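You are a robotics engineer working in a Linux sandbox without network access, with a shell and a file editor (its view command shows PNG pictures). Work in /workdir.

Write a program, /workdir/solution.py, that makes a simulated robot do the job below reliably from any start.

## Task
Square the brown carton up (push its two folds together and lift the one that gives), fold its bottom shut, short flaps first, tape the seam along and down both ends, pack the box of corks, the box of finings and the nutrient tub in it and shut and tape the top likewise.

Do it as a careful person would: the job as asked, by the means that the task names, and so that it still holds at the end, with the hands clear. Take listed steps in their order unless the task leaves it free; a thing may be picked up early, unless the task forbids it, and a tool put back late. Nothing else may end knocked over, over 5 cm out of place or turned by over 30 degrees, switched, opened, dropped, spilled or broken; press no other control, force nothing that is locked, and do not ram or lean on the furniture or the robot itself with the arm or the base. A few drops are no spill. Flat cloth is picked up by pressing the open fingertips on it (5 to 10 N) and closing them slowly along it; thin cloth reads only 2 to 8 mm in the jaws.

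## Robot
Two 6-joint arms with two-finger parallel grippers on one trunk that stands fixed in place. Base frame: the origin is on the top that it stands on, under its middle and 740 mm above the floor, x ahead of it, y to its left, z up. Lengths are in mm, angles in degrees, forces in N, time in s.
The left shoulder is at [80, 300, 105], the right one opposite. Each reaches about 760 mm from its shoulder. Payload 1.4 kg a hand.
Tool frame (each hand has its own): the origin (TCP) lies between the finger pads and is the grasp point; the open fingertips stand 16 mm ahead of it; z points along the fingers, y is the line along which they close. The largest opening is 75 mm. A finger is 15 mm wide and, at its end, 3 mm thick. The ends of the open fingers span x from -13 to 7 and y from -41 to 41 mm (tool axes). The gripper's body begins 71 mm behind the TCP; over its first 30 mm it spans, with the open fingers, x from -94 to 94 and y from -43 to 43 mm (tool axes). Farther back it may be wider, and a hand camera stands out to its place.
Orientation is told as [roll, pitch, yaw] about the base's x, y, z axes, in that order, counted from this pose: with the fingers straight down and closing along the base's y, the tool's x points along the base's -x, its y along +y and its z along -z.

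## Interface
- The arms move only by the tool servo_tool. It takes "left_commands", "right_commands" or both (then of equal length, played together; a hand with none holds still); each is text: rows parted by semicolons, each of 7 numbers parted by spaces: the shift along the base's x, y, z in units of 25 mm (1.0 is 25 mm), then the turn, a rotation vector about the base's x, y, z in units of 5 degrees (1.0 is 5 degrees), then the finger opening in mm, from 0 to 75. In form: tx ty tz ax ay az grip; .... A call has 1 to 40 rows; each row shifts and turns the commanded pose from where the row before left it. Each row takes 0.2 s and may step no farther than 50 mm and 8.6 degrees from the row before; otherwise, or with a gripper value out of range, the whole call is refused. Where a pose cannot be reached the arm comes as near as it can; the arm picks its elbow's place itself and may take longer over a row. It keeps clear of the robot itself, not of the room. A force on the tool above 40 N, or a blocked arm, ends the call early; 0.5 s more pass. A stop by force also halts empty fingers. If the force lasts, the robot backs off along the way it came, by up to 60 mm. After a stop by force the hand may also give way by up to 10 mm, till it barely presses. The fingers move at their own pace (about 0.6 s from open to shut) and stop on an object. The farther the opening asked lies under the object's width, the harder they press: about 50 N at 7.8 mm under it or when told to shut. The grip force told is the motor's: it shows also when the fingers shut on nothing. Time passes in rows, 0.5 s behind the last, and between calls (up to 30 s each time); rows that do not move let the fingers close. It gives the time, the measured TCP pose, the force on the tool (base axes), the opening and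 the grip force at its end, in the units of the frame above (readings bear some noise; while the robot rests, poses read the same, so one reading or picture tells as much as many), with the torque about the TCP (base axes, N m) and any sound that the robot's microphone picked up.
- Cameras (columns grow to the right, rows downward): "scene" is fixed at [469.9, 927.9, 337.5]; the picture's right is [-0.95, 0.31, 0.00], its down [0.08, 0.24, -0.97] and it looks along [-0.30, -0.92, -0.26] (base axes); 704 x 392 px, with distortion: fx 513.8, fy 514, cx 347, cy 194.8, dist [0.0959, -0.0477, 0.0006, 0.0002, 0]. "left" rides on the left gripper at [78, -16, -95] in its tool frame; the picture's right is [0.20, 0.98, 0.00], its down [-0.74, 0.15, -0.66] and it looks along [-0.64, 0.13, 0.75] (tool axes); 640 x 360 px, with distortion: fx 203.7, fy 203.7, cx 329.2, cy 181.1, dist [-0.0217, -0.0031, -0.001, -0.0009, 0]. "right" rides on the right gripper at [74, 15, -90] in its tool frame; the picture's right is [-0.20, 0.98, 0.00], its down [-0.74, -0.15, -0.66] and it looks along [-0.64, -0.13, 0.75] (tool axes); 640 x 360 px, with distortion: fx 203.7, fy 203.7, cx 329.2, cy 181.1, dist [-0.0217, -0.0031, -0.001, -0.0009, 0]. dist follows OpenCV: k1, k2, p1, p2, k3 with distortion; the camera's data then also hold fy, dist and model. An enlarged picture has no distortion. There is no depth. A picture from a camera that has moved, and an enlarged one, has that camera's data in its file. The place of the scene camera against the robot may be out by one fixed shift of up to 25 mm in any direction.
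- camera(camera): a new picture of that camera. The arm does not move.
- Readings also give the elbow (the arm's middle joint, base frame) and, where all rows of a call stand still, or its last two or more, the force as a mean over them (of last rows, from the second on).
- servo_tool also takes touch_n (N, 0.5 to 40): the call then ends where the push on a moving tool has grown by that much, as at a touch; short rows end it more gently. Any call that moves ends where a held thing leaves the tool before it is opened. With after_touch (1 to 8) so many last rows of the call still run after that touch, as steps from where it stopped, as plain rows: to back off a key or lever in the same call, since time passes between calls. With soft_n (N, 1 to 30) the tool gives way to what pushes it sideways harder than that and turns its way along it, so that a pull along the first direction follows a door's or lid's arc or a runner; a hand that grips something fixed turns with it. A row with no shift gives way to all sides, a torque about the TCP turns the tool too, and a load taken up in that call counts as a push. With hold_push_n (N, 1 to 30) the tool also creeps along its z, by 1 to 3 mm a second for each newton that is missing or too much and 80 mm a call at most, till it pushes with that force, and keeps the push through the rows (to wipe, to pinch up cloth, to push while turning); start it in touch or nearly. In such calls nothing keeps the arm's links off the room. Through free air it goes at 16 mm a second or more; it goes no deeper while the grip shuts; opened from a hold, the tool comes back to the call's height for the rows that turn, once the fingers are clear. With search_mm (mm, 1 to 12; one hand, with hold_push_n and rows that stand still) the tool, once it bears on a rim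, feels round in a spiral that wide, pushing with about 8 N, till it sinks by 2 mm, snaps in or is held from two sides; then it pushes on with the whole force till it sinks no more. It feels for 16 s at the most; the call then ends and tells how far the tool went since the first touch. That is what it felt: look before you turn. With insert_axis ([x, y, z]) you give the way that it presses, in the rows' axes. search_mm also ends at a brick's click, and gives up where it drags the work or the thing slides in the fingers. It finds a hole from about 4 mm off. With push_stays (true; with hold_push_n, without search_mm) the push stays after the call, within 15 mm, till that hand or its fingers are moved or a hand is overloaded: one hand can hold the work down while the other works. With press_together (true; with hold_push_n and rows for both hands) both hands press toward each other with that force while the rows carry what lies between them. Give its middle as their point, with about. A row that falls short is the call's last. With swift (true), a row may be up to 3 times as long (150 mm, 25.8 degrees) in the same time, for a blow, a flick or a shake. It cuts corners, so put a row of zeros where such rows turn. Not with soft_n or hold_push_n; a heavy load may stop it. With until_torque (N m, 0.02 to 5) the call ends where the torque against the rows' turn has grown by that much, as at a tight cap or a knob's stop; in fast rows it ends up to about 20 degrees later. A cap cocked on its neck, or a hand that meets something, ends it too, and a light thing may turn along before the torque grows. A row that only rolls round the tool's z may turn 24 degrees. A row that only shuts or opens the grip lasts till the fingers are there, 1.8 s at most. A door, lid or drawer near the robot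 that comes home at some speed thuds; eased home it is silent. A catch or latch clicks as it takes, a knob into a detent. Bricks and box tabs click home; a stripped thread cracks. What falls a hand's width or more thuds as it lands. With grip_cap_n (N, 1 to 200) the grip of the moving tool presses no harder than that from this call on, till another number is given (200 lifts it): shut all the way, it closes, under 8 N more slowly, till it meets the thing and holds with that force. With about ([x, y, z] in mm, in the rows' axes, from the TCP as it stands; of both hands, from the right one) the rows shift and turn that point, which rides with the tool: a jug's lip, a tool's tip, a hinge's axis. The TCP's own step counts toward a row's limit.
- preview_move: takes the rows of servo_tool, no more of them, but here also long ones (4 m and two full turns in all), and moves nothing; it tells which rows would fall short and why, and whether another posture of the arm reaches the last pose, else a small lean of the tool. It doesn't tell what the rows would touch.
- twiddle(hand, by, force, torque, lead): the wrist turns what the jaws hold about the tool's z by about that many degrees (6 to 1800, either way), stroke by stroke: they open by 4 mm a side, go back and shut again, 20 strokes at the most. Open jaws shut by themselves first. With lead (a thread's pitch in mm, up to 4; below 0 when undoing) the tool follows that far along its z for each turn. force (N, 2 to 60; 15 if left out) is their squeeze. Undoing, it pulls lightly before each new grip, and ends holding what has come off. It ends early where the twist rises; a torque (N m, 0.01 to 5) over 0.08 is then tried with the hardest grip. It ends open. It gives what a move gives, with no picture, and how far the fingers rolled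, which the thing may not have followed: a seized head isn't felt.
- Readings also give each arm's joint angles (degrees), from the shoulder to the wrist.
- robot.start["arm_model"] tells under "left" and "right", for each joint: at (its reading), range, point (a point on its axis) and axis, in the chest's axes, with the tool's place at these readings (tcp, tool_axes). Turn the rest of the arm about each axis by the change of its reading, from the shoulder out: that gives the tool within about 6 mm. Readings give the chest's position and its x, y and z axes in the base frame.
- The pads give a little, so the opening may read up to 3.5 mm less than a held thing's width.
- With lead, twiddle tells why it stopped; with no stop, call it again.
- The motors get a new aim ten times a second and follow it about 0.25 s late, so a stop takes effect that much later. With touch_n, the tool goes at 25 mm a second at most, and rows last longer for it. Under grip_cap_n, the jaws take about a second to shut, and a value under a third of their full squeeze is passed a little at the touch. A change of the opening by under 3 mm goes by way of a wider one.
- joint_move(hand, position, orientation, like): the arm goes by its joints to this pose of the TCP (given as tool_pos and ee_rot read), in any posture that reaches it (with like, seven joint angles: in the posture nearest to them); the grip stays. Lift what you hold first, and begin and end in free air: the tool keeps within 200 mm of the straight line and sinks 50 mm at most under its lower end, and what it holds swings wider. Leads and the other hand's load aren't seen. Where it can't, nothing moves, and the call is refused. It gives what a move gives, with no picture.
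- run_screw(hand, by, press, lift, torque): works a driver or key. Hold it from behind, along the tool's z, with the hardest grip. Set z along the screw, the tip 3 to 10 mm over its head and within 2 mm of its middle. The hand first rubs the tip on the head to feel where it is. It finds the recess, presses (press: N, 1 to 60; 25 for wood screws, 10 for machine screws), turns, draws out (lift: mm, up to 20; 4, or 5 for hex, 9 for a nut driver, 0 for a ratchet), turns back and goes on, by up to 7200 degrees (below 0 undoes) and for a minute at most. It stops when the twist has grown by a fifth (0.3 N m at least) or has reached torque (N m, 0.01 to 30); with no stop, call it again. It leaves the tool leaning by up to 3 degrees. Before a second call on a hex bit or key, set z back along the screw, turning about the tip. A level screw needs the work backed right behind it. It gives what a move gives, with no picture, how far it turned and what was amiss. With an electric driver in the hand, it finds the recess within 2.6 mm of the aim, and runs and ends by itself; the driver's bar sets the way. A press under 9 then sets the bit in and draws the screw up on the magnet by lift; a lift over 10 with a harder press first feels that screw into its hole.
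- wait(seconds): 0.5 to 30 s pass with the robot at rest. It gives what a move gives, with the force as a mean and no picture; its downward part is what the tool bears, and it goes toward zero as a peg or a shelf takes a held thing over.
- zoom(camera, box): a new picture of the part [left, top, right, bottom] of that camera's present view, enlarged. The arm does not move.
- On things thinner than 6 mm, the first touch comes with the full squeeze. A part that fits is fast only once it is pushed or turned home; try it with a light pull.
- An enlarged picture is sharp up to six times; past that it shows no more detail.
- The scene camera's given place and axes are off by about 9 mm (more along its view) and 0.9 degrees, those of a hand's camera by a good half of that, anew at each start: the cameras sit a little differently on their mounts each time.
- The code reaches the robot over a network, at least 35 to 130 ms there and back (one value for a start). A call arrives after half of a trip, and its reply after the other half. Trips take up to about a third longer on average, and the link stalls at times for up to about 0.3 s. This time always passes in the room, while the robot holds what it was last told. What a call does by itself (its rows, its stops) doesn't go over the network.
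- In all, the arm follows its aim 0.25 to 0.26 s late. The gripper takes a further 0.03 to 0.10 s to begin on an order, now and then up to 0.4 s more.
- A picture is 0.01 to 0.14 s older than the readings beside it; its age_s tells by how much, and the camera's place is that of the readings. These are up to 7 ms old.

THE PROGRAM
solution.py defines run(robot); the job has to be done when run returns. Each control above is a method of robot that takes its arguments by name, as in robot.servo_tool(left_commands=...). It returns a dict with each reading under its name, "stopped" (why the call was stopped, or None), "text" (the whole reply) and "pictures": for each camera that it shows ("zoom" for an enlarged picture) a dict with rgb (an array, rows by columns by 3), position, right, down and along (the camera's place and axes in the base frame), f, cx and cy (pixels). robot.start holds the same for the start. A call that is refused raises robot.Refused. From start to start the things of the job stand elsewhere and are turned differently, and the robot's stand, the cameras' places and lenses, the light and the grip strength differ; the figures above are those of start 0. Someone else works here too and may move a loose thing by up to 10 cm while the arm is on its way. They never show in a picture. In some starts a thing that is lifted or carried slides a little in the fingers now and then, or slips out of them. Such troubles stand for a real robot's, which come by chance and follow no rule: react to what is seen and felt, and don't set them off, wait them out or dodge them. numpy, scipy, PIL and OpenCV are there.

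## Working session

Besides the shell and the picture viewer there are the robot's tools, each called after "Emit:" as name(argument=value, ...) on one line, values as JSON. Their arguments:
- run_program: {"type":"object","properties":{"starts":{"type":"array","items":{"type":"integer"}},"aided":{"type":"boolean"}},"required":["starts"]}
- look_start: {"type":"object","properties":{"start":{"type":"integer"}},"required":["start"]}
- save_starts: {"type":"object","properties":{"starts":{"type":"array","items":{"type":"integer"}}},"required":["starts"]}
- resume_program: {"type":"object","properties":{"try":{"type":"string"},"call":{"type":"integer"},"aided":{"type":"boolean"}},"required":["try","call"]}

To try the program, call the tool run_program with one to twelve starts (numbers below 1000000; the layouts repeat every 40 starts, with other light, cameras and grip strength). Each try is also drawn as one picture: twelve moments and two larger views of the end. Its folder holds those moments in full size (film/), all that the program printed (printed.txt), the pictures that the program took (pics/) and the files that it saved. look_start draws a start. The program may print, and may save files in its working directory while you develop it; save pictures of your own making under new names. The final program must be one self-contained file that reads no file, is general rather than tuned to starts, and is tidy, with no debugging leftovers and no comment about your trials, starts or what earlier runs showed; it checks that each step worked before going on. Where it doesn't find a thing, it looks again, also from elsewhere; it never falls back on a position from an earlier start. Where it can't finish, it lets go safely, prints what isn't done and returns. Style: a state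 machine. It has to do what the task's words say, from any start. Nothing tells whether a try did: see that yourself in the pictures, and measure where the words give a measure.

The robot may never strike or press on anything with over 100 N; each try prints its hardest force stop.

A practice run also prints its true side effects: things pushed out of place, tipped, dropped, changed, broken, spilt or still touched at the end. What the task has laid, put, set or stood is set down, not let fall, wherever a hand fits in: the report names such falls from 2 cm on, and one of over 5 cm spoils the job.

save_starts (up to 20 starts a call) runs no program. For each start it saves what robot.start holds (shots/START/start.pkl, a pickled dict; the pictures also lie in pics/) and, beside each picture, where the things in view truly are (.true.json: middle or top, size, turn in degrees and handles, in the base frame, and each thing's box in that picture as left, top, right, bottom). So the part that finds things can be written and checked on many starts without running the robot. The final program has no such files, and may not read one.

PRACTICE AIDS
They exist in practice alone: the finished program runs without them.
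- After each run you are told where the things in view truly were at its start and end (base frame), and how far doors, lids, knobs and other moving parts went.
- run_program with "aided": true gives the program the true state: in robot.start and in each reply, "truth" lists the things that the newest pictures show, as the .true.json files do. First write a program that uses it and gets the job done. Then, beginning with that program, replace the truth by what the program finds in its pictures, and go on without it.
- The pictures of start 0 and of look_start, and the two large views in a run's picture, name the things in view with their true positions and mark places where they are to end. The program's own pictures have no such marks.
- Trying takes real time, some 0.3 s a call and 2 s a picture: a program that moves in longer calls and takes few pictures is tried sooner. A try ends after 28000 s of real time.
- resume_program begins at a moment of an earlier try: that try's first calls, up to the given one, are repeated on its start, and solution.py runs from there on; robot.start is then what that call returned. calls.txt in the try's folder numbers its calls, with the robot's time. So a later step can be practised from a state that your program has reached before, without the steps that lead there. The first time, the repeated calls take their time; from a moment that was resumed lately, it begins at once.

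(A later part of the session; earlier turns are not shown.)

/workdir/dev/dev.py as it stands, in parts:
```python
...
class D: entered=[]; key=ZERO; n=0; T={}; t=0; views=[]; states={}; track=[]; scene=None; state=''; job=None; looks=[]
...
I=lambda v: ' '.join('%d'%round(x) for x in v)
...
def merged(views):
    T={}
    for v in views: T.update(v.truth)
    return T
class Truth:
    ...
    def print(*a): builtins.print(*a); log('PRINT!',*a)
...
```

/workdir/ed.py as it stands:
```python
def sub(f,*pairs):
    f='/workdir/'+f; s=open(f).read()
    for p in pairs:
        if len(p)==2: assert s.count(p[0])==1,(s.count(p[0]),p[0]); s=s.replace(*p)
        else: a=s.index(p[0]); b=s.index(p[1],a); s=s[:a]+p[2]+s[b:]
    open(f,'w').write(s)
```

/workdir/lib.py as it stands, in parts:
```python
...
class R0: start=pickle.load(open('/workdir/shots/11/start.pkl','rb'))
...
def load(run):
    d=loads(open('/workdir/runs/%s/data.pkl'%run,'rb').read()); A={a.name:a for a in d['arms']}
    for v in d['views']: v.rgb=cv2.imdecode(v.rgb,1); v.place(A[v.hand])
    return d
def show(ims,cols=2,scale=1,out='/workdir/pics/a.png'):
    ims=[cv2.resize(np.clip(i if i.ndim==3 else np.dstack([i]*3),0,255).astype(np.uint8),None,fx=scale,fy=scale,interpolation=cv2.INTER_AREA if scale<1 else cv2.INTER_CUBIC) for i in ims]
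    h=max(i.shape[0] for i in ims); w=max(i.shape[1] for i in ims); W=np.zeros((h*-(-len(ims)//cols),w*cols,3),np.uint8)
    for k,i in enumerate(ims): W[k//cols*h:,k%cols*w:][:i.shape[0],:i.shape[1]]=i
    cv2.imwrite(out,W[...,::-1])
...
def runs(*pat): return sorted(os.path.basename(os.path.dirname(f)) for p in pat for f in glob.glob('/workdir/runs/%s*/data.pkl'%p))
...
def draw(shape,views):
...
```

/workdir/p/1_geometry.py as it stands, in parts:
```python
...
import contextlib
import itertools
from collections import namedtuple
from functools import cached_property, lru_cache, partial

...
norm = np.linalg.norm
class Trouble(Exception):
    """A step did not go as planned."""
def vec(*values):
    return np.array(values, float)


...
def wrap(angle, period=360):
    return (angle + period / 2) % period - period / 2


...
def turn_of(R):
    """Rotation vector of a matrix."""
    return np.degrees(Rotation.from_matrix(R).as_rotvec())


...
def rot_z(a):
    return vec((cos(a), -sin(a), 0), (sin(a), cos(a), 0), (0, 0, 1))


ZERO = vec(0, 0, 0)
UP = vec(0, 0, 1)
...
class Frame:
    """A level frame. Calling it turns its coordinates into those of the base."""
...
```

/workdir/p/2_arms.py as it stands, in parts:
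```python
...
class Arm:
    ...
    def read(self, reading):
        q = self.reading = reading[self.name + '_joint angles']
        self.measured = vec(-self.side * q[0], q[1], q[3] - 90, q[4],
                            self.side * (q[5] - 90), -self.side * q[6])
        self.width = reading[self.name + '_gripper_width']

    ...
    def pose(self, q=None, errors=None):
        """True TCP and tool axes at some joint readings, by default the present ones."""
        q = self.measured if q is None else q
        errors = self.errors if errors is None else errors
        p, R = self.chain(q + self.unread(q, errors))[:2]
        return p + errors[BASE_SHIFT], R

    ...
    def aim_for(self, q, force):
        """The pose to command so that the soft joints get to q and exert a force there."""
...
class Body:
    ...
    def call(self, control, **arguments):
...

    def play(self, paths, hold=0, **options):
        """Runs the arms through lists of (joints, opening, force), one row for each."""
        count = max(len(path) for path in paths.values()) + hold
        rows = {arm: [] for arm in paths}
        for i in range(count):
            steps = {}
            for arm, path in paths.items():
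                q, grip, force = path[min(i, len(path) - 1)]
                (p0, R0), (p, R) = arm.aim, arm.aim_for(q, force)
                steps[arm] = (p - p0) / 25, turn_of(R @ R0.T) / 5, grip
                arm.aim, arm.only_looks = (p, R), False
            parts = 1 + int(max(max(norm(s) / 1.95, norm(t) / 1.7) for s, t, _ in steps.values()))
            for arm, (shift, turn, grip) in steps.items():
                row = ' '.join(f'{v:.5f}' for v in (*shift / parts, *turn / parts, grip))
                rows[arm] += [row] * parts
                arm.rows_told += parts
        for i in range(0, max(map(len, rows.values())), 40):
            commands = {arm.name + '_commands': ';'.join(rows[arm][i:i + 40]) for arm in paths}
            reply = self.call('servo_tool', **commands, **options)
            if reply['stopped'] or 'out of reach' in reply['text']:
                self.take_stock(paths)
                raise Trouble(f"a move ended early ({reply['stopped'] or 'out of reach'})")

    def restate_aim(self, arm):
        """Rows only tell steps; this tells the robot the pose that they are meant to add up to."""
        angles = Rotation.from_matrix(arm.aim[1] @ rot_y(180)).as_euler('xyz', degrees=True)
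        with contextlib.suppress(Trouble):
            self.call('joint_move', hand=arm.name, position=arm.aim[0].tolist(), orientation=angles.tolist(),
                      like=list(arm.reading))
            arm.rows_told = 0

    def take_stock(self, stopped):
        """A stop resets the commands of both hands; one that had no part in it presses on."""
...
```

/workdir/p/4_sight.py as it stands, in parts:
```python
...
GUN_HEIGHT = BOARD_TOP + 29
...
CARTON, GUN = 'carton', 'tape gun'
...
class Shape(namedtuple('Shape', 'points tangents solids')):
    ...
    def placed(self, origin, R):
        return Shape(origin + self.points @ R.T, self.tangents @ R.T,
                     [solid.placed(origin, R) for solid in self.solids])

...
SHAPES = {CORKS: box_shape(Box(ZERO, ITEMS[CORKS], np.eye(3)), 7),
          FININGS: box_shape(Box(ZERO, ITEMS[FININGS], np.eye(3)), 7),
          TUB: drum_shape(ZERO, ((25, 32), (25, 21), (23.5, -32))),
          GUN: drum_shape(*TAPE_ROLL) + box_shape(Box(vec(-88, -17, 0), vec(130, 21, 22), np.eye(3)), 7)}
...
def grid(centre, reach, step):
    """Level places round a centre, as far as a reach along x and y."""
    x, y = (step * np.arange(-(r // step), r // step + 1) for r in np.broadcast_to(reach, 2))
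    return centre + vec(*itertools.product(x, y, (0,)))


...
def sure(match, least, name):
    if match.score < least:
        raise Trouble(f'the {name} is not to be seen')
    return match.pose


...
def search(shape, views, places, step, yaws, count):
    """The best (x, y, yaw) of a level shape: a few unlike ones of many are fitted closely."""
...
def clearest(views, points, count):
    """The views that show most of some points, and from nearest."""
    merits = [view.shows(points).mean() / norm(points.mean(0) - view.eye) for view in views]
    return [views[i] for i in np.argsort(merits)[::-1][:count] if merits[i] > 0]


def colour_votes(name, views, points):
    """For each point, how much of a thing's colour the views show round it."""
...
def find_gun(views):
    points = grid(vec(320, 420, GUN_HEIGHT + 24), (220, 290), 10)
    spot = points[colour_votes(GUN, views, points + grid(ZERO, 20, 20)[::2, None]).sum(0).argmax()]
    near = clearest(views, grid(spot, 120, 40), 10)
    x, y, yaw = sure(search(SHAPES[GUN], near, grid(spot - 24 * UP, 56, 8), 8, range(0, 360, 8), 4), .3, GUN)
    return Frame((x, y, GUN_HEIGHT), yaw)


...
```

```bash
cd /workdir && cat p/4_sight.py | sed -n '1,215p'; sed -n '146,238p' p/5_job.py
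```

```text
# --------------------------------------------------------------------------------------------
# Finding things: the edges of their shapes are fitted to those in the pictures
# --------------------------------------------------------------------------------------------

LENGTH, WIDTH, HEIGHT, FLAP = 220, 150, 101, 75
STILTS_RIM, UPRIGHT_RIM, FLOOR = 189, 114.8, 19.5
BOARD = vec(860, 330, BOARD_TOP)
GUN_HEIGHT = BOARD_TOP + 29
CORKS, FININGS, TUB = 'box of corks', 'box of finings', 'nutrient tub'
CARTON, GUN = 'carton', 'tape gun'
GUN_GRASP, GUN_ROLLER = vec(-42, -17, -9), vec(142.5, -48.5, 0)     # in the gun's frame
TAPE_ROLL = vec(37, 8, 0), ((37, 24), (54.5, 24), (54.5, -24))
ITEMS = {CORKS: vec(92, 48, 50), FININGS: vec(75, 36, 55), TUB: vec(50, 50, 64)}

# How much a pixel has of a thing's telling colour, from its red over green and green over blue.
COLOURS = {CORKS: lambda a, b: (.5 * b - a - .08) / .1,
           FININGS: lambda a, b: np.minimum(a - .5 * b - .2, b) / .15,
           TUB: lambda a, b: np.minimum(a, -b - .05) / .15,
           GUN: lambda a, b: np.minimum(a - b - .3, b + .1) / .2}

Flaps = namedtuple('Flaps', 'right far left near')
OPEN, SHORTS_IN = Flaps(0, 0, 0, 0), Flaps(0, 90, 0, 90)
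AJAR, SHUT = Flaps(54, 90, 54, 90), Flaps(90, 90, 90, 90)
FLAT = 2

# The angles that a flap can have: once it has been folded, it springs back only part of the way.
ANY_FOLD, UNCREASED, CREASED, TAPED = range(106), range(25), range(36, 106), range(90, 91)


class Shape(namedtuple('Shape', 'points tangents solids')):
    """Points along a thing's edges, the edges' directions there, and boxes that may hide them."""

    def __add__(self, other):
        return Shape(np.r_[self.points, other.points], np.r_[self.tangents, other.tangents],
                     self.solids + other.solids)

    def placed(self, origin, R):
        return Shape(origin + self.points @ R.T, self.tangents @ R.T,
                     [solid.placed(origin, R) for solid in self.solids])

    def seen_in(self, views):
        """Pairs of a view and the numbers of the points that it shows."""
        for view in views:
            seen = np.flatnonzero(view.shows(self.points))
            for solid in self.solids:
                seen = seen[~solid.hides(self.points[seen], view.eye)]
            if len(seen) > 9:
                yield view, seen


def box_shape(box, spacing, axes=(0, 1, 2)):
    points, tangents = [], []
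    for axis in axes:
        count = round(box.size[axis] / spacing)
        grid = vec(*itertools.product((np.arange(count) + .5) / count - .5, (-.5, .5), (-.5, .5)))
        points.append(np.roll(grid, axis, 1) * box.size)
        tangents.append(np.tile(box.R[:, axis], (len(grid), 1)))
    return Shape(box.centre + np.vstack(points) @ box.R.T, np.vstack(tangents), [box])


def drum_shape(centre, circles, spacing=10):
    """An upright cylinder with circles of (radius, height) on it."""
    angles = np.arange(0, 360, spacing)
    out = np.c_[cos(angles), sin(angles), 0 * angles]
    radii, heights = vec(*circles).T
    core = vec(1.35 * radii.max(), 1.35 * radii.max(), 2 * heights.max())
    return Shape(np.vstack([centre + radius * out + height * UP for radius, height in circles]),
                 np.tile(np.cross(UP, out), (len(circles), 1)),
                 [Box(centre, core, rot_z(angle)) for angle in (0, 30, 60)])


class Carton(namedtuple('Carton', 'frame opening flaps')):
    """The carton's place, the angle between its walls, and the angles of its upper flaps.

    While it stands, its frame lies in the middle of its rim, with x along the seam. While it
    lies, the frame is that of the wall underneath, with x toward the bottom flaps.
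    """

    @property
    def lies(self):
        return self.frame.origin[2] <= BOARD_TOP

    @property
    def upright(self):
        return self.frame.origin[2] == UPRIGHT_RIM

    @property
    def upper_side(self):
        return 'top' if self.upright else 'bottom'

    def at(self, x, y, yaw):
        return self._replace(frame=Frame((x, y, self.frame.origin[2]), yaw))

    def folded(self, **angles):
        return self._replace(flaps=self.flaps._replace(**angles))

    def room(self):
        if self.lies:
            shift, height = WIDTH * cos(self.opening), WIDTH * sin(self.opening) + 10
            return Box(self.frame(0, shift / 2, height / 2), vec(252, 228 + abs(shift), height), self.frame.R)
        top = self.frame.origin[2] + min(FLAP, 8 + FLAP * cos(min(self.flaps.left, self.flaps.right)))
        return Box(vec(*self.frame.origin[:2], top / 2), vec(228, 158, top), self.frame.R)

    def shape(self):
        long, short = vec(LENGTH, 0, 0), WIDTH * vec(cos(self.opening), sin(self.opening), 0)
        plates = []
        for k, (side, beside) in enumerate(((long, -short), (short, long), (-long, short), (-short, -long))):
            along, length, height = unit(side), (LENGTH, WIDTH)[k % 2], HEIGHT - 7 * (k % 2)
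            out = vec(along[1], -along[0], 0)
            middle = beside / 2 + 2 * out
            plates.append(box_shape(Box(middle, vec(length, 4, height), np.c_[along, out, UP]), 16, (0, 2)))
            for way, angle in ((UP, self.flaps[k]), (-UP, 90 * self.upright)):
                reach, face = way * cos(angle) - out * sin(angle), out * cos(angle) + way * sin(angle)
                flap = Box(middle + (height * way + FLAP * reach) / 2, vec(length - 3, 4, FLAP),
                           np.c_[along, face, reach])
                # The sides of a short flap always run along other edges, so they tell nothing.
                plates.append(box_shape(flap, 16, (0,) if k % 2 and not self.lies else (0, 2)))
        shape = sum(plates[1:], plates[0])
        on_side = np.roll(np.eye(3), 1, 0)
        placing = (on_side @ short / 2 + 4 * UP, on_side) if self.lies else (-HEIGHT / 2 * UP, np.eye(3))
        return shape.placed(*placing).placed(self.frame.origin, self.frame.R)


SHAPES = {CORKS: box_shape(Box(ZERO, ITEMS[CORKS], np.eye(3)), 7),
          FININGS: box_shape(Box(ZERO, ITEMS[FININGS], np.eye(3)), 7),
          TUB: drum_shape(ZERO, ((25, 32), (25, 21), (23.5, -32))),
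          GUN: drum_shape(*TAPE_ROLL) + box_shape(Box(vec(-88, -17, 0), vec(130, 21, 22), np.eye(3)), 7)}

Match = namedtuple('Match', 'score pose')


def trace(view, points, tangents):
    """Pixels of edge points, and the directions across the edges there."""
    pixels = view.project(points)
    return pixels, unit(view.project(points + tangents) - pixels + 1e-9)[..., ::-1] * (1, -1)


def agreement(edges, pixels, normals):
    """From 1 where the picture has an edge that runs as expected, to -1 where one crosses it."""
    values, x, y = sample(edges, pixels), normals[..., 0], normals[..., 1]
    return values[..., 0] * (x * x - y * y) + values[..., 1] * 2 * x * y


def agreements(shape, views, slack=0, spacing=.01):
    """The agreement of each point in sight, at its best within some pixels across its edge.

    Of points that lie closer in a picture than a spacing, only one counts.
    """
    values = [np.zeros(10)]
    for view, seen in shape.seen_in(views):
        pixels, normals = trace(view, shape.points[seen], shape.tangents[seen])
        beside = pixels + np.arange(-slack, slack + 1)[:, None, None] * normals
        apart = np.unique(pixels // spacing @ (1, 1e6), return_index=True)[1]
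        values.append(agreement(view.edges, beside, normals).max(0)[apart])
    return np.concatenate(values)


def evidence(shape, views, spacing=.01):
    return (agreements(shape, views, 1, spacing) - .08).sum()


def sweep(shape, views, shifts, step):
    """A rough score for each of many shifts of a shape, which lie a step apart."""
    middle, total = shape.placed(shifts.mean(0), np.eye(3)), np.zeros(len(shifts))
    for view in views:
        seen = np.flatnonzero(~np.any([solid.hides(middle.points, view.eye) for solid in middle.solids], 0))
        seen = np.random.default_rng(0).permutation(seen)[:max(40, 400 // len(views))]
        blur = round(.4 * step * view.focal[0] / norm(middle.points.mean(0) - view.eye))
        pixels, normals = trace(view, shifts[:, None] + shape.points[seen], shape.tangents[seen])
        total += agreement(view.soft_edges(blur), pixels, normals).sum(1) / (len(seen) + 1)
    return total


def grid(centre, reach, step):
    """Level places round a centre, as far as a reach along x and y."""
    x, y = (step * np.arange(-(r // step), r // step + 1) for r in np.broadcast_to(reach, 2))
    return centre + vec(*itertools.product(x, y, (0,)))


def fit(shape_at, views, pose, doubt, reaches=(24, 12, 6, 6)):
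    """Shifts the numbers of a pose till the shape's edges lie on those of the pictures."""
    first = pose = vec(*pose)
    doubt, across = vec(*doubt), np.linspace(-1, 1, 17)
    for reach in reaches:
        shape = shape_at(pose)
        nudged = np.array([shape_at(pose + nudge).points for nudge in np.eye(len(pose)) * .1])
        strengths, slopes = [np.zeros((0, len(across)))], [np.zeros((0, len(pose)))]
        for view, seen in shape.seen_in(views):
            pixels, normals = trace(view, shape.points[seen], shape.tangents[seen])
            span = max(3, reach * view.scale(shape.points[seen]))
            beside = pixels[:, None] + span * across[:, None] * normals[:, None]
            strengths.append(agreement(view.soft_edges(int(span / 8)), beside, normals[:, None]))
            slopes.append(((view.project(nudged[:, seen]) - pixels) * normals).sum(-1).T / (.1 * span))
        strength, slope = np.maximum(np.vstack(strengths), 0)**2, np.vstack(slopes)
        change = np.zeros(len(pose))
        for width in np.geomspace(.5, .2, 12):
            pull = strength * np.exp(-.5 * ((across - (slope @ change)[:, None]) / width)**2)
            pull = pull / (pull.sum(1, keepdims=True) + .15) / width**2 / 20
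            change = np.linalg.solve(slope.T * pull.sum(1) @ slope + np.diag(doubt**-2),
                                     slope.T @ (pull @ across) - (pose - first) / doubt**2)
        pose = pose + change
    return Match(agreements(shape_at(pose), views).mean(), pose)


def best(matches):
    return max(matches, key=lambda match: match.score, default=Match(0, None))


def sure(match, least, name):
    if match.score < least:
        raise Trouble(f'the {name} is not to be seen')
    return match.pose


def fit_level(shape, views, frame, reach):
    def frame(self):
        return self.carton.frame

    def note_item(self, name, box):
        self.items[name] = self.body.obstacles[name] = box

    def note_gun(self, gun):
        self.gun = gun
        self.body.obstacles[GUN] = Box(gun.origin, vec(308, 126, 58), gun.R)

    def note_carton(self, carton, destination=None):
        """While the carton is being moved, it may be at either end of its way."""
        self.carton, self.destination = carton, destination or carton
        self.body.obstacles.update({CARTON: carton.room(), 'destination': self.destination.room()})

    def inspect(self, target, arms, eyes=EYES):
        """Pictures of a place from several sides; after each trouble the sides differ a little."""
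        chance, views = np.random.default_rng(self.troubles), []
        for places in zip(*(eyes[arm.name] for arm in arms)):
            for arm, eye in zip(arms, places):
                with contextlib.suppress(Trouble):
                    self.body.face(arm, eye + chance.normal(0, min(25, 6 * self.troubles), 3), target)
            views += self.body.pictures(*arms)
        return views

    def roam(self, arm):
        """Pictures from all over the table."""
        body, views = self.body, []
        chance = np.random.default_rng(self.troubles)
        for q in SURVEY_POSTURES[arm.name]:
            q = vec(*q) + chance.uniform(-6, 6, 6) * (1, 0, 0, 0, 1, 1) * bool(self.troubles)
            with contextlib.suppress(Trouble):
                if not body.obstacles or body.clearance(arm, q, 75)[0] > 25:
                    body.move(arm, Goal(*arm.pose(q), 75))
                    views += body.pictures(arm)
        return views

    def seek(self, find, arm, views):
        """Finds a thing in some pictures, or else in more from elsewhere."""
        with contextlib.suppress(Trouble):
            return find(views)
        return find(views + self.roam(arm))

    def locate_carton(self, arms, eyes=EYES):
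        frames = {carton.frame: self.long_flaps[carton.upper_side] for carton in (self.carton, self.destination)}
        room = self.destination.room()
        views = self.inspect(room.centre if self.destination.lies else self.destination.frame(0, 0, -30), arms, eyes)
        self.note_carton(self.seek(partial(find_carton, frames=frames), self.left, views))
        return views

    def locate_gun(self):
        views = self.inspect(self.gun_place.origin, [self.left], GUN_EYES)
        self.note_gun(self.seek(find_gun, self.left, views))

    def is_inside(self, point):
        return self.carton.upright and self.carton.room().distance(point) < -10

    def locate_item(self, name):
        """Looks closely where a thing should be, and failing that all over the table."""
        def look_inside():
            eyes = [self.frame(x, -15, 240) for x in (-50, 30)] if self.carton.upright else []
            return self.inspect(self.frame(0, 0, -70), [self.right], {'right': eyes})

        floor = Box(self.frame(0, 0, FLOOR / 2 - UPRIGHT_RIM), vec(LENGTH, WIDTH, FLOOR), self.frame.R)
        floors = [self.board, floor] if self.carton.upright else [self.board]
        for _ in range(2):
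            place = self.items[name].centre
            views = (look_inside() if self.is_inside(place)
                     else self.inspect(place, [self.right], {'right': place + ROUND_A_THING}))
            with contextlib.suppress(Trouble):
                self.note_item(name, find_item(views, name, floors, place))
                break
            self.note_item(name, find_item(views + self.roam(self.right) + look_inside(), name, floors))
        if self.is_inside(self.items[name].centre):
            self.packed[name] = self.frame.local(self.items.pop(name).centre)
            del self.body.obstacles[name]
            self.tick_off(f'packing the {name}')

    def confirm(self, in_place, name):
        """Ends a step whose last look before touching is amiss, unless the thing was just sought."""
        self.alarmed = not in_place and not self.alarmed
        if self.alarmed:
            raise Trouble(f'the {name} does not seem to be where it was')
        return in_place

    def approach_carton(self, left, right):
        for arm, goal in ((self.right, right), (self.left, left)):
            self.body.move(arm, goal)
        self.confirm(carton_stays(self.body.pictures(*self.body.arms), self.carton), CARTON)

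    def expect_arrival(self, arms, within, what):
        if any(norm(arm.where(arm.contact) - arm.p - arm.R @ arm.contact) > within for arm in arms):
            raise Trouble(what)
```

```bash
cd /workdir && sed -n '215,394p' p/4_sight.py
```

```text
def fit_level(shape, views, frame, reach):
    """Fits the (x, y, yaw) of a shape that only slides and turns."""
    return fit(lambda pose: shape.placed(vec(*pose[:2], frame.origin[2]), rot_z(pose[2])), views,
               (*frame.origin[:2], frame.yaw), (.8 * reach, .8 * reach, 5), (reach, .55 * reach, 6, 5))


def search(shape, views, places, step, yaws, count):
    """The best (x, y, yaw) of a level shape: a few unlike ones of many are fitted closely."""
    scores = np.ravel([sweep(shape.placed(ZERO, rot_z(yaw)), views, places, step) for yaw in yaws])
    poses, matches = vec(*[(x, y, yaw) for yaw in yaws for x, y, _ in places]), []
    for _ in range(count):
        start = poses[scores.argmax()]
        scores[norm((poses - start) * (1, 1, 3), axis=1) < 40] = -np.inf
        matches.append(fit_level(shape, views, Frame((*start[:2], places[0, 2]), start[2]), 1.6 * step))
    return best(matches)


def clearest(views, points, count):
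    """The views that show most of some points, and from nearest."""
    merits = [view.shows(points).mean() / norm(points.mean(0) - view.eye) for view in views]
    return [views[i] for i in np.argsort(merits)[::-1][:count] if merits[i] > 0]


def colour_votes(name, views, points):
    """For each point, how much of a thing's colour the views show round it."""
    total, count = 0, .5 + len(views) / 12
    for view in views:
        colour = np.clip(COLOURS[name](*cv2.split(view.tones())[1:]), 0, 1) * view.clear
        seen = view.shows(points)
        total += seen * np.sqrt(sample(blurred(colour, 4), view.project(points)))
        count += seen
    return total / count


def find_board(views):
    places = grid(vec(320, 120, BOARD_TOP / 2), (80, 230), 12)
    match = search(box_shape(Box(ZERO, BOARD, np.eye(3)), 20, (0, 1)), views[::2], places, 12, range(80, 101, 2), 14)
    x, y, yaw = sure(match, .2, 'packing board')
    return Box(vec(x, y, BOARD_TOP / 2), BOARD, rot_z(yaw))


def fit_item(views, name, box, doubt):
    match = fit(lambda pose: SHAPES[name].placed(pose[:3], rot(pose[3:]) @ box.R),
                views, (*box.centre, 0, 0, 0), doubt, (12, 8, 6, 5))
    return Match(match.score, Box(match.pose[:3], box.size, rot(match.pose[3:]) @ box.R))


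def refit_item(views, name, box):
    """Finds a thing that rests as it did, within a finger's breadth of where it was."""
    return best(fit_item(views, name, box._replace(centre=start), (8, 8, 1, 1, 1, 6))
                for start in grid(box.centre, 13, 13))


def find_item(views, name, floors, hint=None):
    """Tries every way for a thing to rest, round a hint and wherever its colour shows."""
    shape, size = SHAPES[name], ITEMS[name]
    points = np.vstack([grid(vec(310, -160, z), (260, 390), 10) for z in (30, 45, 60)])
    votes, matches = colour_votes(name, views, points), []
    if hint is not None:
        votes[norm(points - hint, axis=1).argmin()] = 1
    while votes.max() > .08 and len(matches) < 20 and best(matches).score < .52:
        spot = points[votes.argmax()]
        votes[norm(points - spot, axis=1) < 60] = 0
        near = clearest(views, grid(spot, 40, 20), 10)
        places, options = grid(spot * LEVEL, 36, 6), []
        for floor in floors:
            places[floor.distance(places + UP) < 0, 2] = floor.size[2]
        for rest in (np.eye(3), rot_x(90), rot_y(90))[:2 if name == TUB else 3]:
            for yaw in range(0, 180 if name != TUB else 1 if rest[2, 2] > .5 else 360, 12):
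                R, height = rot_z(yaw) @ rest, abs(rest[2]) @ size / 2 * UP
                scores = sweep(shape.placed(height, R), near, places, 6)
                options.append(Match(scores.max(), Box(places[scores.argmax()] + height, size, R)))
        for _, box in sorted(options, key=lambda option: -option.score)[:5]:
            matches.append(fit_item(near, name, box, (10, 10, 5, 6, 6, 10)))
    return sure(best(matches), .3 if hint is None else .48, name)


def find_gun(views):
    points = grid(vec(320, 420, GUN_HEIGHT + 24), (220, 290), 10)
    spot = points[colour_votes(GUN, views, points + grid(ZERO, 20, 20)[::2, None]).sum(0).argmax()]
    near = clearest(views, grid(spot, 120, 40), 10)
    x, y, yaw = sure(search(SHAPES[GUN], near, grid(spot - 24 * UP, 56, 8), 8, range(0, 360, 8), 4), .3, GUN)
    return Frame((x, y, GUN_HEIGHT), yaw)


def fit_held_gun(views, arm):
    """Origin and axes of the held tape gun in the tool frame."""
    def placing(slip):
        R = rot(slip[3:]) @ tool(180, 90).T
        return slip[:3] - R @ GUN_GRASP, R

    shape, hand = drum_shape(*TAPE_ROLL, 3), arm.pose(views[0].q)
    match = best(fit(lambda slip: shape.placed(*placing(slip)).placed(*hand), views, (x, 0, z, 0, 0, 0),
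                     (10, 1, 8, 2, 2, 1), (4, 2, 1, 1)) for x in range(-21, 36, 7) for z in range(-8, 30, 7))
    return placing(sure(match, .25, GUN))


def find_flat(views):
    places = grid(vec(320, 170, BOARD_TOP), (130, 230), 14)
    shape = Carton(Frame((0, -WIDTH / 2, 0), 0), FLAT, OPEN).shape()
    match = search(shape, clearest(views, places, 14), places, 14, range(-180, 180, 5), 8)
    x, y, yaw = sure(match, .25, CARTON)
    return Carton(Frame(Frame((x, y, BOARD_TOP), yaw)(0, -WIDTH / 2, 0), yaw), FLAT, OPEN)


def search_carton(views, guess, reach, turn, count):
    shape = guess.at(0, 0, 0).shape()
    places, yaws = grid(guess.frame.origin * LEVEL, reach, 14), np.arange(-turn, turn + 1, 5)
    match = search(shape, views, places, 14, guess.frame.yaw + yaws, count)
    return Match(match.score, guess.at(*match.pose))


def flap_evidence(views, carton, flap):
    """The carton's edges should show, and none should on the face of the flap."""
    shape = carton.shape()
    plate = shape.solids[3 * Flaps._fields.index(flap) + 1]
    spread = np.linspace(-.4, .4, 14)
    face = plate.centre + vec(*itertools.product(spread, (-.5, .5), spread)) * plate.size @ plate.R.T
    clutter = sum((norm(sample(view.edges, view.project(face[seen])), axis=1)**2 - .08).sum()
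                  for view, seen in shape._replace(points=face).seen_in(views))
    return evidence(shape, views) - .5 * clutter


def find_flap(views, carton, flap, span=ANY_FOLD):
    """The carton with one of its flaps at the angle that suits the pictures best."""
    return max((carton.folded(**{flap: angle}) for angle in span[::-3]), key=partial(flap_evidence, views, flap=flap))


def find_carton(views, frames):
    """The carton near one of some frames, with the angles that its walls and upper flaps have.

    Each frame comes with the angles that the long flaps can have in it.
    """
    matches = []
    for frame, span in frames.items():
        if frame.origin[2] == BOARD_TOP:
            matches += [(search_carton(views, Carton(frame, opening, OPEN), 126, 40, 2), span)
                        for opening in (FLAT, 20, 40, 55, 70, 87)]
        else:
            matches += [(search_carton(views, Carton(frame, 90, flaps), 126, 60, 3), span)
                        for flaps in (OPEN, SHORTS_IN, AJAR, SHUT) if flaps.left in span]
    (_, rough), span = max(matches, key=lambda match: match[0].score)
    for flap in () if rough.lies else 2 * ('left', 'right', 'far', 'near'):
        rough = find_flap(views, rough, flap, span if flap in ('left', 'right') else ANY_FOLD)

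    def carton_at(pose):
        return Carton(rough.at(*pose[:3]).frame, pose[3], Flaps(*pose[4:]))

    start = *rough.frame.origin[:2], rough.frame.yaw, rough.opening, *rough.flaps
    doubt = (10, 10, 5, rough.opening / 5, .1, .1, .1, .1) if rough.lies else (10, 10, 5, 3, 5, 5, 5, 5)
    return carton_at(sure(fit(lambda pose: carton_at(pose).shape(), views, start, doubt, (14, 8, 6, 6)), .24, CARTON))


def carton_stays(views, carton):
    """Whether close pictures, which show only a part of the carton, fit the place that it had."""
    x, y, _ = carton.frame.origin
    here = fit_level(carton.at(0, 0, 0).shape(), views, Frame((x, y, 0), carton.frame.yaw), 10)
    found = carton.at(*here.pose)
    if here.score < .26:
        rival = search_carton(views, carton, 112, 15, 4).pose
        if evidence(rival.shape(), views, 10) > 1.3 * evidence(found.shape(), views, 10):
            found = rival
    return here.score > .12 and found.frame.near(carton.frame, 12, 5)


def bare_spots(views, frame):
    """How many spots of the seam and of both ends are no deeper in colour than the card beside them."""
    spots = [(vec(x, 0, 3), UP) for x in range(-100, 101, 20)] + [
        (vec(end * (LENGTH / 2 + 4), 0, -depth), vec(end, 0, 0)) for end in (-1, 1) for depth in (10, 28, 46)]
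    strips, bare = ((-52, -45, -38), (-12, 7, 12), (38, 45, 52)), 0
    brown = {view: view.tones()[..., 1:].sum(2) for view in views}
    for spot, out in spots:
        points = vec(*[[frame(*spot + shift * out[::-1] + (0, y, 0)) for y in strip for shift in (-4, 0, 4)]
                       for strip in strips])
        depths = [np.median(sample(brown[view], view.project(points)), 1) @ (-.5, 1, -.5)
                  for view in views if unit(frame.local(view.eye) - spot) @ out > .15 and view.shows(points).all()]
        bare += not depths or np.mean(depths) < .2
    return bare
```

```bash
cd /workdir && cat > t.py <<'E'
exec(open('lib.py').read())
d=load('067_start3030')
V=[v for v in d['views'] if 700<=v.n<=744 and v.hand=='left']
print([(v.n,I(v.eye)) for v in V])
V=V[-3:]
g=Frame((256,517,41),22.5)
show(draw(SHAPES[GUN].placed(g.origin,g.R),V),2,.9)
E
OMP_NUM_THREADS=1 python3 t.py; grep -h "find_gun" runs/06[1-7]*/log.txt | awk '{print $(NF-1)}' | sort | uniq -c | tr '\n' ' '
```

```text
[(701, '147 205 419'), (707, '377 306 284'), (711, '407 354 323'), (714, '358 525 289'), (717, '197 488 288')]
      1 s0.43       1 s0.49       2 s0.50       1 s0.51       1 s0.52       1 s0.54       3 s0.55       2 s0.56       6 s0.57       7 s0.58      13 s0.59      20 s0.60      12 s0.61       9 s0.62      14 s0.63      16 s0.64      18 s0.65      11 s0.66      13 s0.67       4 s0.68       1 s0.69       1 s0.71 
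```

View /workdir/pics/a.png

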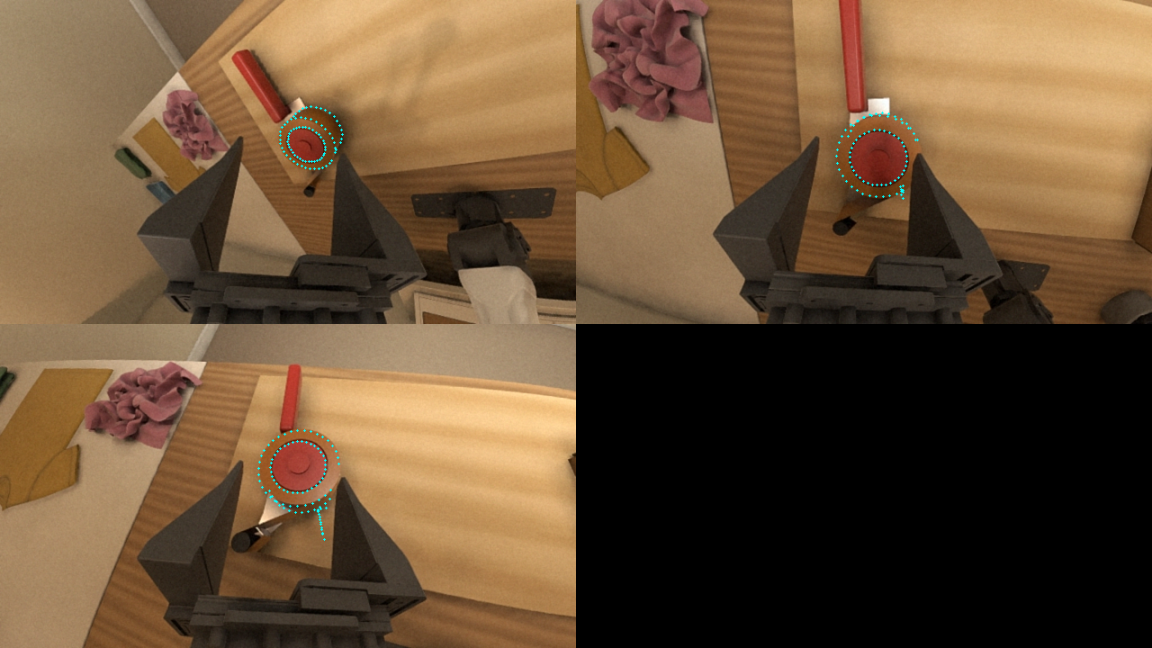

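```bash
cd /workdir && cat ed.py; head -22 p/1_geometry.py; cat > t.py <<'E'
from ed import sub
sub('p/4_sight.py',("def find_gun(views):","def fit_held_gun",'''def find_gun(views):
    """The red hub of the tape roll tells where the gun lies, and the red handle how it is turned."""
    points = grid(vec(320, 420, GUN_HEIGHT + 24), (220, 290), 10)
    hub = points[colour_votes(GUN, views, points + grid(ZERO, 20, 20)[::2, None]).sum(0).argmax()]
    near = clearest(views, grid(hub, 120, 40), 10)
    handle = np.linspace((-175, -25, -13), (-75, -25, -13), 9)
    heading = colour_votes(GUN, near, hub + vec(*[handle @ rot_z(yaw).T for yaw in range(360)])).sum(1).argmax()
    match = search(SHAPES[GUN], near, grid(hub - 24 * UP, 56, 8), 8, heading + np.arange(-18, 19, 6), 3)
    x, y, yaw = sure(match, .3, GUN)
    return Frame((x, y, GUN_HEIGHT), yaw)


'''))
sub('p/2_arms.py',("    def play(self, paths, hold=0, **options):","    def restate_aim",'''    def play(self, paths, hold=0, retries=2, **options):
        """Runs the arms through lists of (joints, opening, force), one row for each."""
        count = max(map(len, paths.values())) + hold
        paths = {arm: path + path[-1:] * (count - len(path)) for arm, path in paths.items()}
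        rows, sources = {arm: [] for arm in paths}, []
        for i in range(count):
            steps = {}
            for arm, path in paths.items():
                q, grip, force = path[i]
                (p0, R0), (p, R) = arm.aim, arm.aim_for(q, force)
                steps[arm] = (p - p0) / 25, turn_of(R @ R0.T) / 5, grip
                arm.aim, arm.only_looks = (p, R), False
            parts = 1 + int(max(max(norm(s) / 1.95, norm(t) / 1.7) for s, t, _ in steps.values()))
            sources += [i] * parts
            for arm, (shift, turn, grip) in steps.items():
                rows[arm] += [' '.join(f'{v:.5f}' for v in (*shift / parts, *turn / parts, grip))] * parts
                arm.rows_told += parts
        for i in range(0, len(sources), 40):
            commands = {arm.name + '_commands': ';'.join(rows[arm][i:i + 40]) for arm in paths}
            reply = self.call('servo_tool', **commands, **options)
            shortfalls = [float(shift) + 3 * float(turn)
                          for shift, turn in re.findall(r'short by (\\S+) mm and (\\S+) degrees', reply['text'])]
            if reply['stopped'] or 'out of reach' in reply['text'] and max(shortfalls, default=np.inf) > 10:
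                rest = {arm: path[sources[:i + 40][-1]:] for arm, path in paths.items()}
                self.resume(rest, reply['stopped'] or 'out of reach', retries)
                break
            for arm in paths if shortfalls else ():
                arm.rows_told = np.inf

    def resume(self, paths, reason, retries):
        """The robot may take a soft arm that only trails under its load for blocked; that one goes on."""
        goals = {arm: (arm.p, arm.R, arm.force) for arm in paths}
        self.take_stock(paths)
        behind = max(norm(arm.pose(path[0][0])[0] - arm.p) for arm, path in paths.items())
        if 'blocked' not in reason or behind > 50 or not retries:
            raise Trouble(f'a move ended early ({reason})')
        for arm, path in paths.items():
            q, grip, force = path[0]
            ramp = [(arm.q + (q - arm.q) * share, grip, force * share) for share in np.linspace(.2, 1, 5)]
            paths[arm] = [(q, grip, .92 * force) for q, grip, force in ramp + path]
            arm.p, arm.R, arm.force = goals[arm]
        self.play(paths, retries=retries - 1)

'''))
sub('p/1_geometry.py',("import itertools\n","import itertools\nimport re\n"))
E
python3 t.py; cat > t.py <<'E'
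exec(open('lib.py').read())
for r in runs('067','062_start200'):
    d=load(r); o=[]
    G=[[v for v in d['views'] if v.state=='survey']]
    V=[v for v in d['views'] if v.state in('seek_all','seek_gun','check_gun','shift_gun') and v.hand=='left' and v.eye[1]>320]
    G+=[V[i:i+3] for i in range(len(V)-2) if V[i+2].n-V[i].n<9 and V[i+1].eye[1]>490][:5]
    for g in G:
        t=merged(g).get('red tape gun')
        if not t: continue
        try: f=find_gun(g); o.append('(%s %d s%.2f)'%(I((f.origin-t['centre'])[:2]),wrap(f.yaw-t['yaw'],360),D.score))
        except Trouble: o.append('FAIL%.2f'%D.score)
    print(r[-4:],*o)
E
OMP_NUM_THREADS=1 timeout 550 python3 t.py
```

```text
def sub(f,*pairs):
    f='/workdir/'+f; s=open(f).read()
    for p in pairs:
        if len(p)==2: assert s.count(p[0])==1,(s.count(p[0]),p[0]); s=s.replace(*p)
        else: a=s.index(p[0]); b=s.index(p[1],a); s=s[:a]+p[2]+s[b:]
    open(f,'w').write(s)
"""Erects a flat carton, tapes its bottom, packs three things into it and tapes its top.

Lengths are in mm, angles in degrees and forces in N, all in the robot's base frame.
"""
import contextlib
import itertools
from collections import namedtuple
from functools import cached_property, lru_cache, partial

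import cv2
import numpy as np
from scipy.spatial.transform import Rotation

# --------------------------------------------------------------------------------------------
# Geometry
# --------------------------------------------------------------------------------------------

norm = np.linalg.norm


class Trouble(Exception):
    """A step did not go as planned."""
2000 (1 1 1 s0.61) (-1 0 1 s0.65) (0 1 0 s0.64) (1 0 1 s0.57) (0 -1 1 s0.59)
2002 (-1 0 1 s0.57) (-2 -1 1 s0.65) (-1 -2 1 s0.55) (-1 -1 1 s0.61) (-1 -2 1 s0.55)
2007 (5 2 0 s0.59) (2 2 1 s0.67) (3 1 0 s0.67)
2008 (1 0 0 s0.60) (0 0 0 s0.66) (0 0 0 s0.64) (0 0 0 s0.61) (0 0 0 s0.67) (0 0 0 s0.62)
2009 (1 -1 1 s0.62) (0 0 1 s0.67) (1 0 0 s0.65) (0 -2 1 s0.62) (1 -1 1 s0.67) (2 -2 0 s0.64)
3020 (4 0 1 s0.57) (3 0 0 s0.60)
3021 (2 -1 1 s0.60) (1 -2 0 s0.65) (1 -1 0 s0.65) (1 -2 1 s0.63)
3022 (5 0 0 s0.60) (4 1 0 s0.64) (5 -1 1 s0.60)
3023 (6 1 0 s0.58) (6 0 0 s0.64)
3024 (2 1 0 s0.58) (0 0 1 s0.64) (1 1 1 s0.67) (0 0 0 s0.64)
3027 (4 -1 0 s0.64) (2 -1 0 s0.66) (2 -1 0 s0.65) (4 -3 0 s0.65)
3028 (0 -1 0 s0.62) (1 -3 0 s0.59)
3030 (2 1 1 s0.56) (2 1 1 s0.49) (3 1 1 s0.50) (2 2 0 s0.49) (1 -1 0 s0.43) (3 1 0 s0.51)
```

```bash
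cd /workdir && cat build.py; ./build.py resume=067_start3030:321,067_start3021:623 stop=turn_over
```

```text
#!/usr/bin/env python3
"""build.py [final] [truth=a,b|all] [resume=RUN:CALL[:state]] [stop=state] [shots=0] [extra=file]"""
import sys,glob,pickle,io
o=dict(a.split('=') if '=' in a else (a,1) for a in sys.argv[1:])
src=''.join(open(f).read() for f in sorted(glob.glob('/workdir/p/*.py')))
if 'final' not in o:
    tr=o.get('truth',''); tr=['board','item','gun','lying','erect'] if tr=='all' else [x for x in tr.split(',') if x]
    dev=open('/workdir/dev/dev.py').read(); res=None
    if 'resume' in o:
        G=dict(TRUTH=[]); exec(src+dev,G); res=[]
        for r in o['resume'].split(','):
            r=r.split(':'); res.append((int(r[1]),G['loads'](open('/workdir/runs/%s/data.pkl'%r[0],'rb').read())['states'][int(r[1])],r[2] if len(r)>2 else None))
    src+='\n\nTRUTH=%r; STOP=%r; SHOTS=%s; MAXSTATES=%s; MAXTROUBLES=%s\nRESUME=%r\n'%(tr,o.get('stop'),o.get('shots',1),o.get('max',100),o.get('troubles',6),res)+dev+(open(o['extra']).read() if 'extra' in o else '')
open(o.get('out','/workdir/solution.py'),'w').write(src); compile(src,'solution.py','exec')
```

Emit:
resume_program(try="067_start3030", call=321, aided=true)

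```text
start 3030: the program ran to its end; ended at 1042 s after 210 calls; force stops 0; side effects: none; picture: runs/068_start3030/film.png
truly, at the start (base frame, mm): box of corks middle [180.0, -114.0, 37.0], turned -135.0 degrees; brown carton inside top [400.0, 164.0, 91.0], turned 91.0 degrees; box of finings middle [370.0, -57.0, 40.0], turned 170.0 degrees; nutrient tub middle [438.0, -131.0, 44.0], turned -148.0 degrees; brown carton back bottom flap middle [442.0, 314.0, 23.0], turned to 0.0 degrees (shut 90.0, open 0.0); brown carton back wall middle [353.0, 313.0, 23.0], turned to 178.0 degrees (shut 90.0, open 0.0); packing board middle [334.0, 237.0, 6.0], turned 91.0 degrees; brown carton back top flap middle [264.0, 311.0, 23.0], turned to 0.0 degrees (shut 90.0, open 0.0); brown carton front bottom flap middle [445.0, 165.0, 14.0], turned to 0.0 degrees (shut 90.0, open 0.0); brown carton left bottom flap middle [441.0, 129.0, 20.0], turned to 0.0 degrees (shut 90.0, open 0.0); brown carton left wall middle [357.0, 128.0, 20.0], turned to 2.0 degrees (shut 90.0, open 0.0); brown carton front top flap middle [267.0, 161.0, 14.0], turned to 0.0 degrees (shut 90.0, open 0.0); brown carton left top flap middle [272.0, 126.0, 20.0], turned to 0.0 degrees (shut 90.0, open 0.0); red tape gun middle [324.0, 550.0, 41.0], turned -174.0 degrees
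truly, at the end (base frame, mm): brown carton middle [290.0, 131.0, 139.0], turned -164.0 degrees; box of corks middle [240.0, -320.0, 25.0], turned -179.0 degrees; brown carton inside top [310.0, 57.0, 183.0], turned -164.0 degrees; box of finings middle [348.0, -319.0, 28.0], turned -180.0 degrees; nutrient tub middle [435.0, -319.0, 32.0], turned -148.0 degrees; brown carton left wall middle [416.0, 86.0, 139.0], turned to 88.0 degrees (shut 90.0, open 0.0); brown carton right bottom flap middle [237.0, 35.0, 185.0], turned to 90.0 degrees (shut 90.0, open 0.0); brown carton right wall middle [200.0, 26.0, 139.0], turned to 88.0 degrees (shut 90.0, open 0.0); brown carton left top flap middle [416.0, 86.0, 54.0], turned to 0.3 degrees (shut 90.0, open 0.0); brown carton left bottom flap middle [379.0, 77.0, 185.0], turned to 90.0 degrees (shut 90.0, open 0.0); brown carton back bottom flap middle [316.0, 18.0, 189.0], turned to 90.3 degrees (shut 90.0, open 0.0); packing board middle [334.0, 237.0, 6.0], turned 91.0 degrees; brown carton back wall middle [326.0, -19.0, 139.0], turned to 92.0 degrees (shut 90.0, open 0.0); brown carton front bottom flap middle [300.0, 94.0, 189.0], turned to 90.2 degrees (shut 90.0, open 0.0); brown carton right top flap middle [200.0, 26.0, 54.0], turned to 0.0 degrees (shut 90.0, open 0.0); brown carton front top flap middle [290.0, 130.0, 50.0], turned to 1.0 degrees (shut 90.0, open 0.0)
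truly, parts that move: brown carton back bottom flap turns from 90 (shut) to 0 (open) degrees: 0 at the start, -0.8 to 90.3 on the way, 90.3 at the end; brown carton back wall turns from 90 (shut) to 0 (open) degrees: 178 at the start, 45 to 178 on the way, 92 at the end; brown carton back top flap turns from 90 (shut) to 0 (open) degrees: 0 at the start, 0 to 1.6 on the way, 0.4 at the end; brown carton front bottom flap turns from 90 (shut) to 0 (open) degrees: 0 at the start, -0.5 to 90.4 on the way, 90.2 at the end; brown carton left bottom flap turns from 90 (shut) to 0 (open) degrees: 0 at the start, 0 to 148.1 on the way, 90 at the end; brown carton left wall turns from 90 (shut) to 0 (open) degrees: 2 at the start, 2 to 135 on the way, 88 at the end; brown carton front top flap turns from 90 (shut) to 0 (open) degrees: 0 at the start, 0 to 3.8 on the way, 1 at the end; brown carton left top flap turns from 90 (shut) to 0 (open) degrees: 0 at the start, 0 to 0.4 on the way, 0.3 at the end
tape_near_end: a move ended early (stopped in row 6 (left hand): the arm was blocked; the commanded pose is now the measured one)
STOPPED at turn_over
```

Emit:
resume_program(try="067_start3021", call=623, aided=true)

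```text
start 3021: the program ran to its end; ended at 1352 s after 90 calls; force stops 0; side effects: none; picture: runs/069_start3021/film.png
truly, at the start (base frame, mm): brown carton middle [313.0, 109.0, 14.0], turned 96.0 degrees; box of corks middle [191.0, -104.0, 37.0], turned -84.0 degrees; brown carton inside top [358.0, 114.0, 91.0], turned 96.0 degrees; box of finings middle [382.0, -165.0, 40.0], turned 77.0 degrees; nutrient tub middle [457.0, -58.0, 44.0], turned -86.0 degrees; brown carton back bottom flap middle [387.0, 268.0, 23.0], turned to 0.0 degrees (shut 90.0, open 0.0); brown carton right bottom flap middle [379.0, 302.0, 16.0], turned to -0.0 degrees (shut 90.0, open 0.0); brown carton back wall middle [298.0, 259.0, 23.0], turned to 178.0 degrees (shut 90.0, open 0.0); packing board middle [339.0, 186.0, 6.0], turned 89.0 degrees; brown carton front bottom flap middle [402.0, 118.0, 14.0], turned to 0.0 degrees (shut 90.0, open 0.0); brown carton back top flap middle [210.0, 250.0, 23.0], turned to 0.0 degrees (shut 90.0, open 0.0); red tape gun middle [339.0, 499.0, 41.0], turned -176.0 degrees; brown carton left bottom flap middle [401.0, 83.0, 20.0], turned to 0.0 degrees (shut 90.0, open 0.0); brown carton left wall middle [317.0, 75.0, 20.0], turned to 2.0 degrees (shut 90.0, open 0.0); brown carton front top flap middle [225.0, 101.0, 14.0], turned to 0.0 degrees (shut 90.0, open 0.0); brown carton left top flap middle [232.0, 66.0, 20.0], turned to 0.0 degrees (shut 90.0, open 0.0)
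truly, at the end (base frame, mm): brown carton middle [298.0, 128.0, 64.0], turned 12.0 degrees; red tape gun middle [327.0, 498.0, 41.0], turned -175.0 degrees; brown carton front top flap middle [306.0, 90.0, 115.0], turned to 90.1 degrees (shut 90.0, open 0.0); packing board middle [339.0, 186.0, 6.0], turned 89.0 degrees; brown carton right top flap middle [388.0, 67.0, 111.0], turned to 90.4 degrees (shut 90.0, open 0.0); brown carton left top flap middle [243.0, 39.0, 111.0], turned to 90.0 degrees (shut 90.0, open 0.0); brown carton right wall middle [425.0, 75.0, 64.0], turned to 88.3 degrees (shut 90.0, open 0.0); brown carton back top flap middle [325.0, 15.0, 115.0], turned to 90.3 degrees (shut 90.0, open 0.0); brown carton back wall middle [333.0, -22.0, 64.0], turned to 91.7 degrees (shut 90.0, open 0.0); brown carton right bottom flap middle [388.0, 67.0, 17.0], turned to 89.7 degrees (shut 90.0, open 0.0); brown carton left wall middle [206.0, 30.0, 64.0], turned to 88.3 degrees (shut 90.0, open 0.0); brown carton back bottom flap middle [325.0, 15.0, 14.0], turned to 90.0 degrees (shut 90.0, open 0.0)
truly, parts that move: brown carton back bottom flap turns from 90 (shut) to 0 (open) degrees: 0 at the start, -0.9 to 90.4 on the way, 90 at the end; brown carton right bottom flap turns from 90 (shut) to 0 (open) degrees: -0 at the start, -0 to 144.3 on the way, 89.7 at the end; brown carton back wall turns from 90 (shut) to 0 (open) degrees: 178 at the start, 45 to 178 on the way, 91.7 at the end; brown carton front bottom flap turns from 90 (shut) to 0 (open) degrees: 0 at the start, -0.1 to 90.4 on the way, 90 at the end; brown carton back top flap turns from 90 (shut) to 0 (open) degrees: 0 at the start, -0.7 to 90.3 on the way, 90.3 at the end; brown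 carton left bottom flap turns from 90 (shut) to 0 (open) degrees: 0 at the start, 0 to 148.2 on the way, 89.7 at the end; brown carton left wall turns from 90 (shut) to 0 (open) degrees: 2 at the start, 2 to 135 on the way, 88.3 at the end; brown carton front top flap turns from 90 (shut) to 0 (open) degrees: 0 at the start, -0.4 to 90.4 on the way, 90.1 at the end
The job is done.
```

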